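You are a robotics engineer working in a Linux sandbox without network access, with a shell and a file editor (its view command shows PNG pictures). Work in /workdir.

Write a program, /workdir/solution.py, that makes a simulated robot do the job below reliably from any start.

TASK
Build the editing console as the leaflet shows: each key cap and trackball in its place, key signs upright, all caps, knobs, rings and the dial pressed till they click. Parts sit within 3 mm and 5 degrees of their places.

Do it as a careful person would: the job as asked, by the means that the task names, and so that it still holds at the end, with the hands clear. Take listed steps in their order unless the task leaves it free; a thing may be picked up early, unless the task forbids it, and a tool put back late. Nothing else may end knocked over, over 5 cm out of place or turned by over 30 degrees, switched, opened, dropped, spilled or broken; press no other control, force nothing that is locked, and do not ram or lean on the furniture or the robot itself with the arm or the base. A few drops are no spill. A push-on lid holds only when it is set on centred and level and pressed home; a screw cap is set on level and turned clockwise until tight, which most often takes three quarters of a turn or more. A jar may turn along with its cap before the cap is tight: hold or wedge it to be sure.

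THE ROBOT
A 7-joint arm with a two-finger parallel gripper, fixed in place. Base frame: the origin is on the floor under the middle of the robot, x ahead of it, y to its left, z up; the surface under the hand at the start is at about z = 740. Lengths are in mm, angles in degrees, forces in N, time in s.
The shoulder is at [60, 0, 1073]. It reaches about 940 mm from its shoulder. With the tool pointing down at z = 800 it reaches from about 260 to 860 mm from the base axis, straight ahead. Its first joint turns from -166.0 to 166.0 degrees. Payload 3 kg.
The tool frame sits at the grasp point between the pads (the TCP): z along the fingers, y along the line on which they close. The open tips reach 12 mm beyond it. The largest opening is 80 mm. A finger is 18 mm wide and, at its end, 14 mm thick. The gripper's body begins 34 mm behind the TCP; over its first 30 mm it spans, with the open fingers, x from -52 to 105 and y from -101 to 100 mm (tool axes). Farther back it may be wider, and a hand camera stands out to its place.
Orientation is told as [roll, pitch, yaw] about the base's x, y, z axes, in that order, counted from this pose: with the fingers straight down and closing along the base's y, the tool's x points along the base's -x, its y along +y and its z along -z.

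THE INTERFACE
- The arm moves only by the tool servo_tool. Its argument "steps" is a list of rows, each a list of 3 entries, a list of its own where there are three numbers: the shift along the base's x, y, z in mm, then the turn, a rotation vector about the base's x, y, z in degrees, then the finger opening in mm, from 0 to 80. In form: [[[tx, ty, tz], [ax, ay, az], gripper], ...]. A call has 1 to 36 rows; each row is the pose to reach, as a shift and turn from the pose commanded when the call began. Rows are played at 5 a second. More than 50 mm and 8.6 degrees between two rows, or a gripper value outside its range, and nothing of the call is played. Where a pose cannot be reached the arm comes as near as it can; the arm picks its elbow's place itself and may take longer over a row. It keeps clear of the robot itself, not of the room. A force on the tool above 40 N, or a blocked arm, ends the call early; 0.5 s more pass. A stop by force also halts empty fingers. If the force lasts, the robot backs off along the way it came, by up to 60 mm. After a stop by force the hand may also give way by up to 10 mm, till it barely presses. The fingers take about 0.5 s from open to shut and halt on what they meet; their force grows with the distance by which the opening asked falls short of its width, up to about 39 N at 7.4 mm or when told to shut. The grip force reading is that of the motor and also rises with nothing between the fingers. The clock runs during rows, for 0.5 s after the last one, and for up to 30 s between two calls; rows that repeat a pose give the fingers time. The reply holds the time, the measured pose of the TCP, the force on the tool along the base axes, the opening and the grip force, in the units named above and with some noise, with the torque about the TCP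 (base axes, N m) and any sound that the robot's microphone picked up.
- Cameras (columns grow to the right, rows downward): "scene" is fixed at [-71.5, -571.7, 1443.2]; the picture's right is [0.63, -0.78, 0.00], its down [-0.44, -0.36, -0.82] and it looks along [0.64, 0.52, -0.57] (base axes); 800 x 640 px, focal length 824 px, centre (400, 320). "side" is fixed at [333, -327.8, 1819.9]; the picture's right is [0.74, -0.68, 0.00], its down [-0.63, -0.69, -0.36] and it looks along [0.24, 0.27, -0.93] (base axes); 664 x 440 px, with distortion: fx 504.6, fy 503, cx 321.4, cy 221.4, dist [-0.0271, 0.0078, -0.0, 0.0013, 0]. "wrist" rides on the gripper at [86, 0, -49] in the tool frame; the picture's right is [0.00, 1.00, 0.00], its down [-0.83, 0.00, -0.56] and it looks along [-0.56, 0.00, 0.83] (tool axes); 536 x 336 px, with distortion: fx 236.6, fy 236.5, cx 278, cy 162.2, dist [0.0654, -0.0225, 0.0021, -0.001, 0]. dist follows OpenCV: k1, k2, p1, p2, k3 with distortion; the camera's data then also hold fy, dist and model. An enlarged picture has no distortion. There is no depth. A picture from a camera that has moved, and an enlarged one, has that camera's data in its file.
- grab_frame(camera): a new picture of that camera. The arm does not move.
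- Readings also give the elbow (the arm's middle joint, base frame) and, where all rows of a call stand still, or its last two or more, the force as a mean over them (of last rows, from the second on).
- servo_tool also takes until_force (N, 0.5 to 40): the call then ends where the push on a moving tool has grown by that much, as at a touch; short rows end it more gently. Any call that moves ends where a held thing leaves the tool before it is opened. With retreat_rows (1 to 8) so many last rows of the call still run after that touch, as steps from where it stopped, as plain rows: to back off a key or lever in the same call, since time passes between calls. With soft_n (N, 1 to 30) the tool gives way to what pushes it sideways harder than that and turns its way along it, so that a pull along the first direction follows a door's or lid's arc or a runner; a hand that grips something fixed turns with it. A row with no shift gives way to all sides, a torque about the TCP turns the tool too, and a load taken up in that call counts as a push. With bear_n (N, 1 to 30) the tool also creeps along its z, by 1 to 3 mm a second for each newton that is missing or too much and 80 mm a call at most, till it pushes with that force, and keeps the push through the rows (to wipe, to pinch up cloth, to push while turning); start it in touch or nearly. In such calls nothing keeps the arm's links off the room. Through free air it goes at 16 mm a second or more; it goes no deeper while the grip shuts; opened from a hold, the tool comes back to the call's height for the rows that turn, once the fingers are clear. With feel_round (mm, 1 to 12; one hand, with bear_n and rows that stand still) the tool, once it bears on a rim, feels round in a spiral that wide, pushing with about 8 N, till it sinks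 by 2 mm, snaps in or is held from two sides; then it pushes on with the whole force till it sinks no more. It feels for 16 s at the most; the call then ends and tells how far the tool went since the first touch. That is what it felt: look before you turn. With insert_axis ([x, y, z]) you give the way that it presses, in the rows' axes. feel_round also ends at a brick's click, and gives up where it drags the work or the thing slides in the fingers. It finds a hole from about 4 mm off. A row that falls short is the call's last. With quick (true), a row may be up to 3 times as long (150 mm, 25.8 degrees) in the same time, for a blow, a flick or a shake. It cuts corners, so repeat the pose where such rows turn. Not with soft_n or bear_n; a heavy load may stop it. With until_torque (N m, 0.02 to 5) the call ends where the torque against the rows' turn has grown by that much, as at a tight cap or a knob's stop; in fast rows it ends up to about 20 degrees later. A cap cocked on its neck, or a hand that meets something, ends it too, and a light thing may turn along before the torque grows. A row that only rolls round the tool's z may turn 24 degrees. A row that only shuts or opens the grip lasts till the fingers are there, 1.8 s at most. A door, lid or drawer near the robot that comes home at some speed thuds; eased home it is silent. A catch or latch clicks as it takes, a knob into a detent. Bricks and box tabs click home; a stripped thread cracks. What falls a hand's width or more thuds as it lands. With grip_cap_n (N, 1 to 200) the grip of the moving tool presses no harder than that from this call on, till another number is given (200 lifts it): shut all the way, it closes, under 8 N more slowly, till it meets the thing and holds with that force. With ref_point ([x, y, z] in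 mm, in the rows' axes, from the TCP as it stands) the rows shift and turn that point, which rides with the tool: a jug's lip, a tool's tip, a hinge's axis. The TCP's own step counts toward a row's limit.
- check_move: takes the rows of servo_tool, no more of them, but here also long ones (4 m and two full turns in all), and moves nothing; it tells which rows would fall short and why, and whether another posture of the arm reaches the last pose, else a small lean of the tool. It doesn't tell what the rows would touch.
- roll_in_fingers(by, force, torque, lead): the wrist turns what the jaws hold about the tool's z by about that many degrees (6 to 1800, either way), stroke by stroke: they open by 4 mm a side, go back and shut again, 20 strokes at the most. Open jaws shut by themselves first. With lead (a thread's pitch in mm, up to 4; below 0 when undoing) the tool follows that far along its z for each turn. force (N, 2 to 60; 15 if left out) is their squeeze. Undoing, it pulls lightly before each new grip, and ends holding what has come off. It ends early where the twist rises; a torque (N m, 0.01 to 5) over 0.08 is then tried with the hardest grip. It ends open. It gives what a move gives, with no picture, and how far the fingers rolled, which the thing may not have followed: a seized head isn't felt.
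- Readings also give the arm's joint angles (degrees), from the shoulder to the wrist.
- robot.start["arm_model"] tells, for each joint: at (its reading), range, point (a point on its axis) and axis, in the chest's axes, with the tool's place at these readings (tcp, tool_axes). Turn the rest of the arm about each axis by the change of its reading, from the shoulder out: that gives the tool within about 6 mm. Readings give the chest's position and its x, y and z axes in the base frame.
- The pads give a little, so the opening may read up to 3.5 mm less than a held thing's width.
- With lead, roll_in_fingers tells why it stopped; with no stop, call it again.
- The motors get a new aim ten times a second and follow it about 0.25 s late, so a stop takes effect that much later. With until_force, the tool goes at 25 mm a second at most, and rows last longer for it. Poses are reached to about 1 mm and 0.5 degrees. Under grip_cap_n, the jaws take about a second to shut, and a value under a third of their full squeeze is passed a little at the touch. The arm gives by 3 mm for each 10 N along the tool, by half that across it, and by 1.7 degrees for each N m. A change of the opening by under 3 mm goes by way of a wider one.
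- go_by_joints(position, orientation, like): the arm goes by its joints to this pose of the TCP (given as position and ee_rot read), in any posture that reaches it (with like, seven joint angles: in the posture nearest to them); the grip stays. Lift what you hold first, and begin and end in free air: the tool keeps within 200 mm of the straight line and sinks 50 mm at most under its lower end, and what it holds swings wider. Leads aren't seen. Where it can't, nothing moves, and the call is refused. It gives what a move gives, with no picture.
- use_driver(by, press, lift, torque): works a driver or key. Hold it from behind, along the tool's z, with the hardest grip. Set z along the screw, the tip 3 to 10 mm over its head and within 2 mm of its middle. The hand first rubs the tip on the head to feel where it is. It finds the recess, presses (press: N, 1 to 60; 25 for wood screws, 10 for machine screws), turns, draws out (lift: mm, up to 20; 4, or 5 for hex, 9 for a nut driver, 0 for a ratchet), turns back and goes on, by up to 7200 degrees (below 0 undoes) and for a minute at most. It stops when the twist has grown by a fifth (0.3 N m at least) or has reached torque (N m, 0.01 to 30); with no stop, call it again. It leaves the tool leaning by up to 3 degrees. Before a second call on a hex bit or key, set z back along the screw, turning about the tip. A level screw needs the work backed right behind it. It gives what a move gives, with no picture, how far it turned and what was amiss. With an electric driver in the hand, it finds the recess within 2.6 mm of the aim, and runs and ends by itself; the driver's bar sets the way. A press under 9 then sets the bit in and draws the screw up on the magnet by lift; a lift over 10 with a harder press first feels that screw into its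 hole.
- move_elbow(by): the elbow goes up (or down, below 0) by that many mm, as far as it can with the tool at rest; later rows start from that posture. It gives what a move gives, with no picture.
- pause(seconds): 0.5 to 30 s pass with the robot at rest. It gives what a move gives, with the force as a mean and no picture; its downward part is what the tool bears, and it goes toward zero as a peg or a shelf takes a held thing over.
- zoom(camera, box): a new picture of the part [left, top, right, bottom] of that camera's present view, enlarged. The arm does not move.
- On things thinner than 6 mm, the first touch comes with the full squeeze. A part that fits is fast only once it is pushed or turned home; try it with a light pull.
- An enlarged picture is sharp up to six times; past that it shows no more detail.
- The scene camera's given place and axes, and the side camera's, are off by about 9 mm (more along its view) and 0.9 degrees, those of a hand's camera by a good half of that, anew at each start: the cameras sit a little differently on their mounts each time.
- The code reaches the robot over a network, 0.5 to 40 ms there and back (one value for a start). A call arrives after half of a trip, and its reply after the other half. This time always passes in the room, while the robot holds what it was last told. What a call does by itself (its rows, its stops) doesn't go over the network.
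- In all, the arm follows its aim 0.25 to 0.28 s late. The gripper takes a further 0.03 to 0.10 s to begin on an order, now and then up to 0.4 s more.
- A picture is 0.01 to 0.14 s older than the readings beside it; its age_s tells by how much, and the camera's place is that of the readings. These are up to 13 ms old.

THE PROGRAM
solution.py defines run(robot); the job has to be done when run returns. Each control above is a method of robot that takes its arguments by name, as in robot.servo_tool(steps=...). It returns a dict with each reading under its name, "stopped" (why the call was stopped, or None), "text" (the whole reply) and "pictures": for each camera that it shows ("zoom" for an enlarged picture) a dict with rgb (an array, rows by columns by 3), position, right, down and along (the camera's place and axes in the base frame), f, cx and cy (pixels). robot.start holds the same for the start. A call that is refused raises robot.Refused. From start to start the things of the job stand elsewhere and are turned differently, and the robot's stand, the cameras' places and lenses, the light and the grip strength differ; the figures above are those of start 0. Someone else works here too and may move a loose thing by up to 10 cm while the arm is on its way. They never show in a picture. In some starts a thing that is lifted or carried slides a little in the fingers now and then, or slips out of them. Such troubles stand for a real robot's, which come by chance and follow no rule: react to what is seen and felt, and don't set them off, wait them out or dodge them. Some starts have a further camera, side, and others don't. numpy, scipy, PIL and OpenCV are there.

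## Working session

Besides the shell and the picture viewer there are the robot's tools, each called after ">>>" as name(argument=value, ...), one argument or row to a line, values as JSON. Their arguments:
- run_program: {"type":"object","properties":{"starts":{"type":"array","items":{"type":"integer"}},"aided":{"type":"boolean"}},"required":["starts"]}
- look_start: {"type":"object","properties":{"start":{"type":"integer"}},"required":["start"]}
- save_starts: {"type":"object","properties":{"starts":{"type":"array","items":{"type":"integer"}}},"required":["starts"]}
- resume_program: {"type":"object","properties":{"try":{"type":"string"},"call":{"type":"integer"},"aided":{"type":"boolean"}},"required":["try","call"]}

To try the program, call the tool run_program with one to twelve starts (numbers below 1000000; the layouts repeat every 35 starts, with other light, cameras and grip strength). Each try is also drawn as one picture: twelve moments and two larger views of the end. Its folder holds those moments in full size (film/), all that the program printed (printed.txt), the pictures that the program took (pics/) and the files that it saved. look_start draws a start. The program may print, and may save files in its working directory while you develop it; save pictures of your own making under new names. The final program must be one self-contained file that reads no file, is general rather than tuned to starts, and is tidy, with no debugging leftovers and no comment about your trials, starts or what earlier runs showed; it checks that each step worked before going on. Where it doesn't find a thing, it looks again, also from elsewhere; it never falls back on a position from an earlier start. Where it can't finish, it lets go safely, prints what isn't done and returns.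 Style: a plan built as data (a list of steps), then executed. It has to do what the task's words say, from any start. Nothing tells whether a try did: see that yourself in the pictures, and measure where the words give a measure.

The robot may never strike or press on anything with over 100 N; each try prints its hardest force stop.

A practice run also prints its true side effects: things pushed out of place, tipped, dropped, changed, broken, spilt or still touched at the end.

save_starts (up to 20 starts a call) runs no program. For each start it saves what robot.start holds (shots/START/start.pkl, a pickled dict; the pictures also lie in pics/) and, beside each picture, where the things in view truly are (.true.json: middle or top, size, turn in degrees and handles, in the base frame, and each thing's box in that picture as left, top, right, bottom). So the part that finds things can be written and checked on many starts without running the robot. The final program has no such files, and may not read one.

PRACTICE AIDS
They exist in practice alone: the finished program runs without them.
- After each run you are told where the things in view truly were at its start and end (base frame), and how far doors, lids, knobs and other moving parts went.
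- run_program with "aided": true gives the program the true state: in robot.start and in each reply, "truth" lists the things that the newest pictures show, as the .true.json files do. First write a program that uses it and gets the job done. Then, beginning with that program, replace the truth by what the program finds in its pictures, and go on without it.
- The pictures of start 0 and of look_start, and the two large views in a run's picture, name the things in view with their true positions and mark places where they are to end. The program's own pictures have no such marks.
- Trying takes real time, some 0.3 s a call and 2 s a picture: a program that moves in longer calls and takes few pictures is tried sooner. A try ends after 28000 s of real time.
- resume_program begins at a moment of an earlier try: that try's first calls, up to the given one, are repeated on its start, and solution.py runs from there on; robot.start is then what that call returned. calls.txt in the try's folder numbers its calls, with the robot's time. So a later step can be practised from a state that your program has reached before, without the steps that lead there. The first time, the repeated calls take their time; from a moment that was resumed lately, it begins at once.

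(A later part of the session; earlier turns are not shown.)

>>> run_program(
  starts=[77,78,79,80,83,86],
)

```text
start 77: the program ran to its end; ended at 1033 s after 690 calls; force stops 0; side effects: none; picture: runs/035_start77/film.png
truly, at the start (base frame, mm): black trackball middle [573.0, 368.0, 766.0], turned 135.0 degrees; grey trackball middle [518.0, 215.0, 757.0], turned -30.0 degrees; white trackball middle [552.0, 288.0, 766.0], turned 86.0 degrees; green key cap middle [117.0, 670.0, 755.0], turned -156.0 degrees; red key cap middle [234.0, 429.0, 746.0], turned 88.0 degrees; yellow key cap middle [313.0, 757.0, 755.0], turned -142.0 degrees; blue key cap middle [75.0, 504.0, 746.0], turned -136.0 degrees; purple key cap middle [218.0, 487.0, 746.0], turned 60.0 degrees; brown key cap middle [433.0, 701.0, 755.0], turned -154.0 degrees; orange key cap middle [454.0, 666.0, 755.0], turned 176.0 degrees; white key cap middle [276.0, 357.0, 746.0], turned 1.0 degrees; teal key cap middle [131.0, 501.0, 746.0], turned 46.0 degrees; pink key cap middle [244.0, 746.0, 755.0], turned 92.0 degrees; silver ball ring middle [387.0, 263.0, 747.0], turned -43.0 degrees; silver ball ring middle [680.0, 394.0, 756.0], turned -161.0 degrees; silver ball ring middle [737.0, 290.0, 747.0], turned -5.0 degrees
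truly, at the end (base frame, mm): black trackball middle [305.0, 569.0, 784.0], turned 137.0 degrees; grey trackball middle [357.0, 517.0, 784.0], turned -42.0 degrees; white trackball middle [409.0, 464.0, 784.0], turned 84.0 degrees; green key cap middle [376.0, 666.0, 788.0], turned -45.0 degrees; red key cap middle [401.0, 640.0, 788.0], turned -45.0 degrees; yellow key cap middle [313.0, 758.0, 755.0], turned -142.0 degrees; blue key cap middle [75.0, 504.0, 746.0], turned -136.0 degrees; purple key cap middle [218.0, 487.0, 746.0], turned 60.0 degrees; brown key cap middle [433.0, 702.0, 755.0], turned -154.0 degrees; orange key cap middle [454.0, 666.0, 755.0], turned 176.0 degrees; white key cap middle [276.0, 357.0, 746.0], turned 1.0 degrees; teal key cap middle [131.0, 501.0, 746.0], turned 46.0 degrees; pink key cap middle [244.0, 746.0, 755.0], turned 92.0 degrees; silver ball ring middle [357.0, 516.0, 785.0], turned -43.0 degrees; silver ball ring middle [304.0, 569.0, 785.0], turned -146.0 degrees; silver ball ring middle [409.0, 464.0, 785.0], turned 35.0 degrees
The console is built.
[74] D; [93] D; [144] D; [167] red cap has moved; [198] D; [236] D; [283] D; [302] D; [409] D; [433] D; [469] D; [486] D; [522] D; [545] D; [577] D; [593] D; [623] dial has moved; [634] D; [651] dial has moved; [663] D AGAIN=2 FELT=1 PRESSED HOME=1 move_elbow=9
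real 1363 cpu 294

start 78: the program ran to its end; ended at 1108 s after 754 calls; force stops 0; side effects: none; picture: runs/035_start78/film.png
truly, at the start (base frame, mm): black trackball middle [509.0, -279.0, 757.0], turned -58.0 degrees; grey trackball middle [467.0, -123.0, 757.0], turned 135.0 degrees; white trackball middle [751.0, -309.0, 766.0], turned 2.0 degrees; green key cap middle [506.0, 170.0, 746.0], turned 110.0 degrees; red key cap middle [490.0, 320.0, 746.0], turned 151.0 degrees; yellow key cap middle [789.0, 127.0, 755.0], turned -176.0 degrees; blue key cap middle [531.0, -118.0, 746.0], turned -119.0 degrees; purple key cap middle [764.0, 176.0, 755.0], turned 115.0 degrees; brown key cap middle [831.0, 74.0, 755.0], turned -49.0 degrees; orange key cap middle [572.0, 237.0, 755.0], turned -5.0 degrees; white key cap middle [747.0, 285.0, 755.0], turned -117.0 degrees; teal key cap middle [540.0, 178.0, 750.0], turned 93.0 degrees; pink key cap middle [455.0, 210.0, 746.0], turned 78.0 degrees; silver ball ring middle [685.0, -378.0, 756.0], turned -73.0 degrees; silver ball ring middle [797.0, -426.0, 747.0], turned -91.0 degrees; silver ball ring middle [581.0, -305.0, 756.0], turned 1.0 degrees
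truly, at the end (base frame, mm): black trackball middle [617.0, 87.0, 784.0], turned -58.0 degrees; grey trackball middle [617.0, 13.0, 784.0], turned 146.0 degrees; white trackball middle [617.0, -61.0, 784.0], turned -23.0 degrees; green key cap middle [736.0, 105.0, 788.0], turned -90.0 degrees; red key cap middle [736.0, 69.0, 788.0], turned -90.0 degrees; yellow key cap middle [789.0, 127.0, 755.0], turned -176.0 degrees; blue key cap middle [495.0, -150.0, 746.0], turned -127.0 degrees; purple key cap middle [764.0, 176.0, 755.0], turned 115.0 degrees; brown key cap middle [831.0, 74.0, 755.0], turned -49.0 degrees; orange key cap middle [572.0, 237.0, 755.0], turned -5.0 degrees; white key cap middle [747.0, 285.0, 755.0], turned -117.0 degrees; teal key cap middle [540.0, 178.0, 750.0], turned 93.0 degrees; pink key cap middle [455.0, 210.0, 746.0], turned 78.0 degrees; silver ball ring middle [617.0, 13.0, 785.0], turned -55.0 degrees; silver ball ring middle [617.0, -61.0, 785.0], turned -77.0 degrees; silver ball ring middle [617.0, 87.0, 785.0], turned 25.0 degrees
The console is built.
[68] D; [87] D; [103] green cap has moved; [135] red cap has moved; [157] D; [179] D; [232] D; [249] D; [289] D; [309] D; [418] D; [434] D; [473] D; [492] D; [533] D; [551] D; [585] D; [602] D; [638] D; [721] D AGAIN=5 FELT=1 PRESSED HOME=1 move_elbow=22
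real 1375 cpu 288

start 79: the program ran to its end; ended at 1483 s after 1008 calls; force stops 0; side effects: none; picture: runs/035_start79/film.png
truly, at the start (base frame, mm): black trackball middle [514.0, -469.0, 757.0], turned 108.0 degrees; grey trackball middle [447.0, -274.0, 757.0], turned 172.0 degrees; white trackball middle [679.0, -455.0, 757.0], turned 26.0 degrees; green key cap middle [472.0, 62.0, 746.0], turned 151.0 degrees; red key cap middle [734.0, 210.0, 755.0], turned 29.0 degrees; yellow key cap middle [427.0, 197.0, 746.0], turned -17.0 degrees; blue key cap middle [736.0, 147.0, 755.0], turned 116.0 degrees; purple key cap middle [778.0, -34.0, 755.0], turned -41.0 degrees; brown key cap middle [744.0, 21.0, 755.0], turned -61.0 degrees; orange key cap middle [741.0, 60.0, 755.0], turned -177.0 degrees; white key cap middle [416.0, 19.0, 746.0], turned 0.0 degrees; teal key cap middle [627.0, 127.0, 755.0], turned 125.0 degrees; pink key cap middle [550.0, 221.0, 755.0], turned -23.0 degrees; silver ball ring middle [757.0, -441.0, 754.0], turned 142.0 degrees; silver ball ring middle [535.0, -345.0, 756.0], turned 85.0 degrees; silver ball ring middle [403.0, -402.0, 747.0], turned 155.0 degrees
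truly, at the end (base frame, mm): black trackball middle [567.0, 37.0, 784.0], turned 108.0 degrees; grey trackball middle [567.0, -37.0, 784.0], turned 172.0 degrees; white trackball middle [568.0, -111.0, 784.0], turned 42.0 degrees; green key cap middle [686.0, 55.0, 788.0], turned -90.0 degrees; red key cap middle [686.0, 19.0, 788.0], turned -89.0 degrees; yellow key cap middle [427.0, 197.0, 746.0], turned -17.0 degrees; blue key cap middle [736.0, 147.0, 755.0], turned 116.0 degrees; purple key cap middle [778.0, -34.0, 755.0], turned -41.0 degrees; brown key cap middle [744.0, 21.0, 755.0], turned -61.0 degrees; orange key cap middle [741.0, 60.0, 755.0], turned -177.0 degrees; white key cap middle [416.0, 19.0, 746.0], turned 0.0 degrees; teal key cap middle [627.0, 127.0, 755.0], turned 125.0 degrees; pink key cap middle [550.0, 221.0, 755.0], turned -23.0 degrees; silver ball ring middle [567.0, -111.0, 785.0], turned 114.0 degrees; silver ball ring middle [567.0, -37.0, 785.0], turned 82.0 degrees; silver ball ring middle [567.0, 37.0, 785.0], turned 150.0 degrees
FAILED 939 the shuttle ring was not found
The console is built.
[73] D; [89] D; [124] D; [192] D; [270] D; [330] D; [380] D; [405] D; [501] D; [519] D; [558] D; [578] D; [621] D; [656] D; [952] D; [978] D AGAIN=7 FELT=2 PRESSED HOME=1 'pop=1 move_elbow=34
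real 1939 cpu 423

start 80: the program ran to its end; ended at 1367 s after 909 calls; force stops 0; side effects: none; picture: runs/035_start80/film.png
truly, at the start (base frame, mm): black trackball middle [767.0, -421.0, 757.0], turned 81.0 degrees; grey trackball middle [502.0, -332.0, 757.0], turned 159.0 degrees; white trackball middle [524.0, -167.0, 757.0], turned 84.0 degrees; green key cap middle [426.0, 189.0, 746.0], turned -170.0 degrees; red key cap middle [494.0, 117.0, 746.0], turned -18.0 degrees; yellow key cap middle [610.0, 234.0, 755.0], turned -157.0 degrees; blue key cap middle [524.0, 29.0, 746.0], turned -23.0 degrees; purple key cap middle [452.0, 2.0, 746.0], turned -82.0 degrees; brown key cap middle [701.0, 305.0, 755.0], turned 39.0 degrees; orange key cap middle [826.0, -27.0, 755.0], turned 152.0 degrees; white key cap middle [763.0, 328.0, 751.0], turned -180.0 degrees; teal key cap middle [660.0, 280.0, 755.0], turned -80.0 degrees; pink key cap middle [800.0, 91.0, 755.0], turned 148.0 degrees; silver ball ring middle [493.0, -72.0, 747.0], turned 67.0 degrees; silver ball ring middle [537.0, -257.0, 753.0], turned 113.0 degrees; silver ball ring middle [527.0, -406.0, 747.0], turned -71.0 degrees
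truly, at the end (base frame, mm): black trackball middle [617.0, 87.0, 784.0], turned 84.0 degrees; grey trackball middle [618.0, 13.0, 784.0], turned 161.0 degrees; white trackball middle [618.0, -60.0, 784.0], turned 96.0 degrees; green key cap middle [737.0, 105.0, 788.0], turned -90.0 degrees; red key cap middle [737.0, 69.0, 788.0], turned -90.0 degrees; yellow key cap middle [610.0, 234.0, 755.0], turned -157.0 degrees; blue key cap middle [524.0, 29.0, 746.0], turned -23.0 degrees; brown key cap middle [701.0, 305.0, 755.0], turned 39.0 degrees; orange key cap middle [826.0, -27.0, 755.0], turned 152.0 degrees; white key cap middle [763.0, 328.0, 751.0], turned -180.0 degrees; teal key cap middle [660.0, 280.0, 755.0], turned -80.0 degrees; pink key cap middle [800.0, 91.0, 755.0], turned 148.0 degrees; silver ball ring middle [618.0, 13.0, 785.0], turned -39.0 degrees; silver ball ring middle [618.0, -61.0, 785.0], turned 120.0 degrees; silver ball ring middle [618.0, 87.0, 785.0], turned -78.0 degrees; black knob middle [716.0, -150.0, 789.0], turned -53.0 degrees
FAILED 908 the dial was not found
The console is built.
[71] D; [100] D; [141] D; [157] D; [194] D; [228] D; [270] D; [292] D; [383] D; [410] D; [445] D; [459] hand met something above the ball ring; [518] D; [557] D; [590] D; [626] D AGAIN=4 PRESSED HOME=2 move_elbow=15  at its end=1
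real 1758 cpu 433

start 83: the program ran to its end; ended at 1551 s after 1018 calls; force stops 0; side effects: none; picture: runs/035_start83/film.png
truly, at the start (base frame, mm): black trackball middle [466.0, 236.0, 757.0], turned -65.0 degrees; grey trackball middle [445.0, 150.0, 757.0], turned -49.0 degrees; white trackball middle [655.0, 74.0, 757.0], turned 139.0 degrees; green key cap middle [249.0, 453.0, 746.0], turned 33.0 degrees; red key cap middle [165.0, 449.0, 746.0], turned 35.0 degrees; yellow key cap middle [220.0, 420.0, 746.0], turned 141.0 degrees; blue key cap middle [220.0, 691.0, 750.0], turned 28.0 degrees; purple key cap middle [598.0, 571.0, 755.0], turned -17.0 degrees; brown key cap middle [334.0, 716.0, 755.0], turned -44.0 degrees; orange key cap middle [377.0, 353.0, 746.0], turned -83.0 degrees; white key cap middle [438.0, 701.0, 755.0], turned 116.0 degrees; teal key cap middle [544.0, 613.0, 755.0], turned -131.0 degrees; pink key cap middle [500.0, 619.0, 755.0], turned 43.0 degrees; silver ball ring middle [767.0, 323.0, 756.0], turned 29.0 degrees; silver ball ring middle [763.0, 213.0, 754.0], turned 49.0 degrees; silver ball ring middle [719.0, 145.0, 752.0], turned 143.0 degrees
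truly, at the end (base frame, mm): black trackball middle [375.0, 498.0, 784.0], turned -58.0 degrees; grey trackball middle [427.0, 445.0, 784.0], turned -67.0 degrees; white trackball middle [479.0, 393.0, 784.0], turned 148.0 degrees; green key cap middle [446.0, 594.0, 788.0], turned -46.0 degrees; red key cap middle [471.0, 569.0, 788.0], turned -45.0 degrees; yellow key cap middle [220.0, 420.0, 746.0], turned 141.0 degrees; blue key cap middle [220.0, 691.0, 750.0], turned 28.0 degrees; purple key cap middle [598.0, 571.0, 755.0], turned -17.0 degrees; brown key cap middle [334.0, 716.0, 755.0], turned -44.0 degrees; orange key cap middle [377.0, 353.0, 746.0], turned -83.0 degrees; white key cap middle [439.0, 702.0, 755.0], turned 116.0 degrees; teal key cap middle [544.0, 613.0, 755.0], turned -131.0 degrees; pink key cap middle [500.0, 619.0, 755.0], turned 43.0 degrees; silver ball ring middle [427.0, 445.0, 785.0], turned -12.0 degrees; silver ball ring middle [375.0, 497.0, 785.0], turned 39.0 degrees; silver ball ring middle [479.0, 393.0, 785.0], turned -163.0 degrees
The console is built.
[71] D; [101] D; [140] D; [167] D; [224] D; [240] D; [328] D; [372] D; [650] D; [669] D; [709] D; [730] D; [766] D; [784] D; [870] D; [912] D; [929] D; [970] dial has moved; [995] dial has moved AGAIN=11 FELT=4 move_elbow=31
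real 1944 cpu 431

start 86: the program ran to its end; ended at 1110 s after 712 calls; force stops 0; side effects: none; picture: runs/035_start86/film.png
truly, at the start (base frame, mm): black trackball middle [435.0, -170.0, 757.0], turned -118.0 degrees; grey trackball middle [382.0, -397.0, 757.0], turned -104.0 degrees; white trackball middle [670.0, -458.0, 757.0], turned 165.0 degrees; green key cap middle [764.0, -42.0, 755.0], turned -68.0 degrees; red key cap middle [580.0, 266.0, 755.0], turned -77.0 degrees; yellow key cap middle [789.0, 73.0, 755.0], turned 80.0 degrees; blue key cap middle [653.0, 149.0, 755.0], turned 162.0 degrees; purple key cap middle [396.0, 155.0, 746.0], turned -23.0 degrees; brown key cap middle [551.0, 186.0, 755.0], turned 39.0 degrees; orange key cap middle [447.0, 127.0, 746.0], turned 118.0 degrees; white key cap middle [464.0, 201.0, 746.0], turned -76.0 degrees; teal key cap middle [856.0, 248.0, 746.0], turned 62.0 degrees; pink key cap middle [619.0, 264.0, 755.0], turned -91.0 degrees; silver ball ring middle [550.0, -380.0, 756.0], turned -90.0 degrees; silver ball ring middle [645.0, -380.0, 756.0], turned -90.0 degrees; silver ball ring middle [773.0, -400.0, 756.0], turned 59.0 degrees
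truly, at the end (base frame, mm): black trackball middle [568.0, 37.0, 784.0], turned -120.0 degrees; grey trackball middle [567.0, -37.0, 784.0], turned -104.0 degrees; white trackball middle [568.0, -111.0, 784.0], turned 151.0 degrees; green key cap middle [686.0, 55.0, 788.0], turned -89.0 degrees; red key cap middle [687.0, 19.0, 788.0], turned -89.0 degrees; yellow key cap middle [789.0, 73.0, 755.0], turned 80.0 degrees; blue key cap middle [656.0, 153.0, 755.0], turned 156.0 degrees; purple key cap middle [396.0, 155.0, 746.0], turned -23.0 degrees; brown key cap middle [551.0, 186.0, 755.0], turned 39.0 degrees; orange key cap middle [447.0, 127.0, 746.0], turned 118.0 degrees; white key cap middle [464.0, 201.0, 746.0], turned -76.0 degrees; teal key cap middle [856.0, 248.0, 746.0], turned 62.0 degrees; pink key cap middle [619.0, 264.0, 755.0], turned -91.0 degrees; silver ball ring middle [567.0, 37.0, 785.0], turned -90.0 degrees; silver ball ring middle [568.0, -37.0, 785.0], turned -97.0 degrees; silver ball ring middle [568.0, -111.0, 785.0], turned 59.0 degrees
The console is built.
[71] D; [146] D; [207] D; [223] red cap has moved; [235] D; [302] D; [339] D; [375] D; [471] D; [491] D; [523] D; [539] D; [580] D; [612] D; [628] D; [665] D; [681] D AGAIN=8 FELT=1 PRESSED HOME=2 move_elbow=23
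real 1438 cpu 312
```

```bash
cd /workdir; cat > fe.sh <<'E'
grep -E "\] (${4:-DROP|is <|DONE|FAILED|aside|PRESSED|TROUBLE|touch|FELT|AGAIN})" runs/$1/log.txt | awk -v a=$2 -v b=$3 '{n=substr($1,2)+0; if(n>a&&n<b)print}' | sed -e 's/np.float64//g; s/ yaw [-0-9]*//g; s/ True [0-9] #/#/; s/is <//; s/  */ /g' | cut -c1-${5:-70}
E
chmod +x fe.sh; ./fe.sh 035_start79 600 940 'DROP|is <|DONE|examine.*shuttle' 120; echo; ./fe.sh 035_start80 610 910 'DROP|is <|examine.*dial' 120; echo; ./fe.sh 035_start83 360 650 'DROP|is <|DONE' | head -24; grep -h 'sees dial' runs/035_*/log.txt | awk '{printf "%s ",$(NF-1)}'; echo;  grep -h 'sees dial' runs/02[69]_*/log.txt | awk '{printf "%s ",$(NF-1)}'; python3 - <<'E'
import cv2,numpy as np,glob
ims=[cv2.imread(f'runs/035_start{s}/film.png')[600:,:640] for s in (79,80)]
cv2.imwrite('v/k.png',np.hstack(ims))
E
```

```text
[605] DONE ball ring
[610] ball ring [ 142.9 -361.2 14. ] tilt 14 s=0.63 c=1.0>#134
[620] DROP ball ring [-51.22 -29.16 84.12]
[631] ball ring [-48.5 -30.8 46.6] tilt 0 s=0.84 c=0.3>#138
[645] ball ring [-47.6 -30.7 44.3] tilt 0 s=0.89 c=0.2>#141
[645] DONE ball ring
[649] examine <shuttle ring? [ 148.7 -168.7 16. ] tilt 1 s=0.84 c=0.2> -> <? [ 149.6 -169. 16. ] tilt 0 s=0.81 c=0.0> #1
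[649] shuttle ring [ 149.6 -169. 16. ] tilt 0 s=0.81 c=0.8>#143
[655] DROP shuttle ring [ 30.08 -135.45 88.82]
[770] dial [ 127.2 -256.7 20. ] tilt 0 s=0.61 c=0.2>#169
[774] purple cap [163.5 46. 15.5] tilt 0 s=0.89 c=0.3>#171
[805] brown cap [129.3 101. 15.5] tilt 0 s=0.82 c=0.4>#179
[809] orange cap [126.2 139.9 16.4] tilt 0 s=0.85 c=0.4>#181
[823] white cap [-199.3 99. 6.5] tilt 0 s=0.90 c=0.6>#185
[827] teal cap [ 12.1 207.2 15.5] tilt 0 s=0.83 c=0.5>#187
[831] blue cap [121.3 227.2 15.5] tilt 0 s=0.88 c=0.4>#189
[860] pink cap [-64.5 301. 15.5] tilt 0 s=0.83 c=0.6>#196
[878] yellow cap [-187.7 276.7 6.5] tilt 0 s=0.87 c=1.1>#200
[939] DONE shuttle ring

[617] examine <dial? [ 68.6 -316.7 18.8] tilt 177 s=0.57 c=0.3> -> <? [ 69.3 -317.1 20. ] tilt 180 s=0.59 c=0.0> #145
[617] dial [ 69.3 -317.1 20. ] tilt 0 s=0.59 c=1.0>#146
[625] DROP dial [ -45.61 -112.86 96.65]
[635] examine <dial? [ -49. -114.4 52.7] tilt 175 s=0.43 c=1.2> -> None #149
[643] examine <dial? [ -25.7 -190.8 21.8] tilt 174 s=0.81 c=0.4> -> None #151
[724] examine <dial? [ -25.4 -191. 21.8] tilt 173 s=0.76 c=0.2> -> None #168
[740] blue cap [-141.4 59.3 6.5] tilt 0 s=0.88 c=0.8>#173
[757] purple cap [-212.5 31.7 6.5] tilt 0 s=0.80 c=0.7>#178
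[765] orange cap [161.6 3.1 15.5] tilt 0 s=0.89 c=0.7>#181
[781] pink cap [135.2 120.9 15.5] tilt 0 s=0.89 c=0.9>#186
[813] yellow cap [-54.5 264. 15.6] tilt 0 s=0.85 c=0.1>#193
[835] teal cap [ -4.6 309.9 15.5] tilt 0 s=0.82 c=0.1>#198
[839] brown cap [ 36.4 335.1 15.5] tilt 0 s=0.83 c=0.1>#200
[850] white cap [ 98.6 357.9 11.1] tilt 41 s=0.86 c=0.9>#203

[365] knob [-165.2 76.2 9. ] tilt 0 s=0.77 c=0.9>#75
[371] DROP knob [-70.22 -8.15 87.51]
[400] knob [-206.3 68.9 9.8] tilt 180 s=0.67 c=1.5> False 3 #83
[404] black ball [-168.9 -131.4 17. ] tilt 0 s=0.71 c=0.3>#85
[449] ball ring [ 24.9 -358.8 14.7] tilt 15 s=0.87 c=0.7>#95
[486] orange cap [-148.7 13. 6.5] tilt 0 s=0.88 c=0.5>#103
[518] knob [-206.3 68.9 9.8] tilt 180 s=0.80 c=1.3>#112
[544] knob [-160.8 69.8 11.5] tilt 90 s=0.72 c=1.3>#115
[561] knob [-163.7 72.5 9. ] tilt 0 s=0.73 c=0.7>#118
[577] DONE knob
[582] black ball [-169.2 -131.9 17. ] tilt 0 s=0.82 c=0.6>#123
[596] DONE black ball
[601] grey ball [-244.7 -178.1 17. ] tilt 0 s=0.69 c=0.3>#128
[619] grey ball [-48.2 42.8 43.7] tilt 0 s=0.86 c=0.6>#133
[619] DONE grey ball
[624] white ball [-150.5 -380.6 17. ] tilt 0 s=0.95 c=0.3>#135
[637] DONE white ball
[642] ball ring [ 25.5 -359. 14.6] tilt 15 s=0.84 c=0.6>#140
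[649] DROP ball ring [ 0.37 -189.26 90.51]
0.31 0.29 0.36 0.49 0.46 0.54 0.63 0.46 0.44 0.49 0.46 0.42 0.43 0.58 0.49 0.44 0.46 0.41 0.25 0.34 0.46 0.46 0.40 0.38 0.56 
0.47 0.48 0.47 0.49 0.51 0.48 0.49 0.52 0.53 0.41 0.46 0.54 0.44 0.47 0.42 0.49 0.60 0.56 0.57 0.47 0.52 0.49 0.58 0.55 0.28 0.48 0.55 0.66 0.38 0.54 
```

View /workdir/v/k.png

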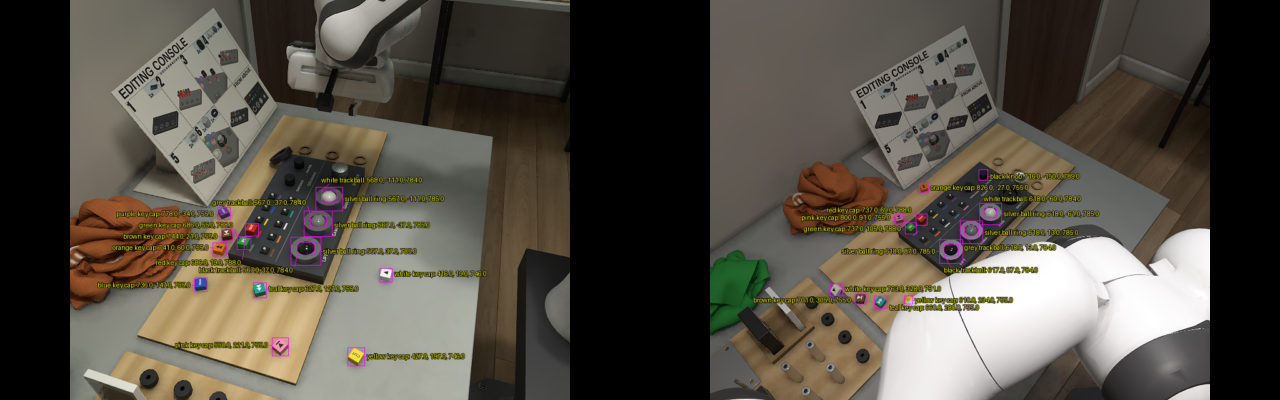

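```bash
cd /workdir && ls && cat build.py && wc -l src/*
```

```text
ana.py
ba.py
base.py
build.py
c2.py
conf.py
devlog.py
dv.py
ed.py
ev.sh
faces.pkl
fe.sh
frames.pkl
idt.py
lg.sh
lib.py
m2.py
m3.py
meas.py
mont.py
off.py
p1.py
pics
pm.py
rg.py
rg2.py
runs
s1.py
shots
solution.py
spots.pkl
src
start0
t_common.py
t_drop.py
t_drop2.py
t_e1.py
t_e2.py
t_e3.py
t_job.py
t_job2.py
t_look.py
t_meas.py
t_pull.py
t_res.py
t_roll.py
t_survey.py
trk.py
v
import glob,sys,re,ast
def text(debug=True):
    s=''.join(open(f).read() for f in sorted(glob.glob('/workdir/src/*.py')))
    if not debug:
        L=s.split('\n');drop=set()
        for n in ast.walk(ast.parse(s)):
            if isinstance(n,ast.Expr) and isinstance(n.value,ast.Call) and getattr(n.value.func,'id','')=='DEBUG': drop|=set(range(n.lineno-1,n.end_lineno))
        s='\n'.join(l for i,l in enumerate(L) if i not in drop)
        return s.rstrip()+'\n'
    return s+'\n'+open('/workdir/devlog.py').read()
if __name__=='__main__':
    open('/workdir/lib.py','w').write(text())
    if len(sys.argv)>1:
        s=text(False) if sys.argv[1]=='final' else text()+open(sys.argv[1]).read()
        compile(s,'solution.py','exec'); open('/workdir/solution.py','w').write(s)
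  145 src/a_base.py
  165 src/b_arm.py
  172 src/c_view.py
  179 src/d_console.py
  120 src/e_shapes.py
   97 src/f_fit.py
   90 src/g_bench.py
  115 src/h_looks.py
  187 src/i_search.py
  210 src/j_hand.py
  199 src/k_eyes.py
  254 src/l_job.py
 1933 total
```

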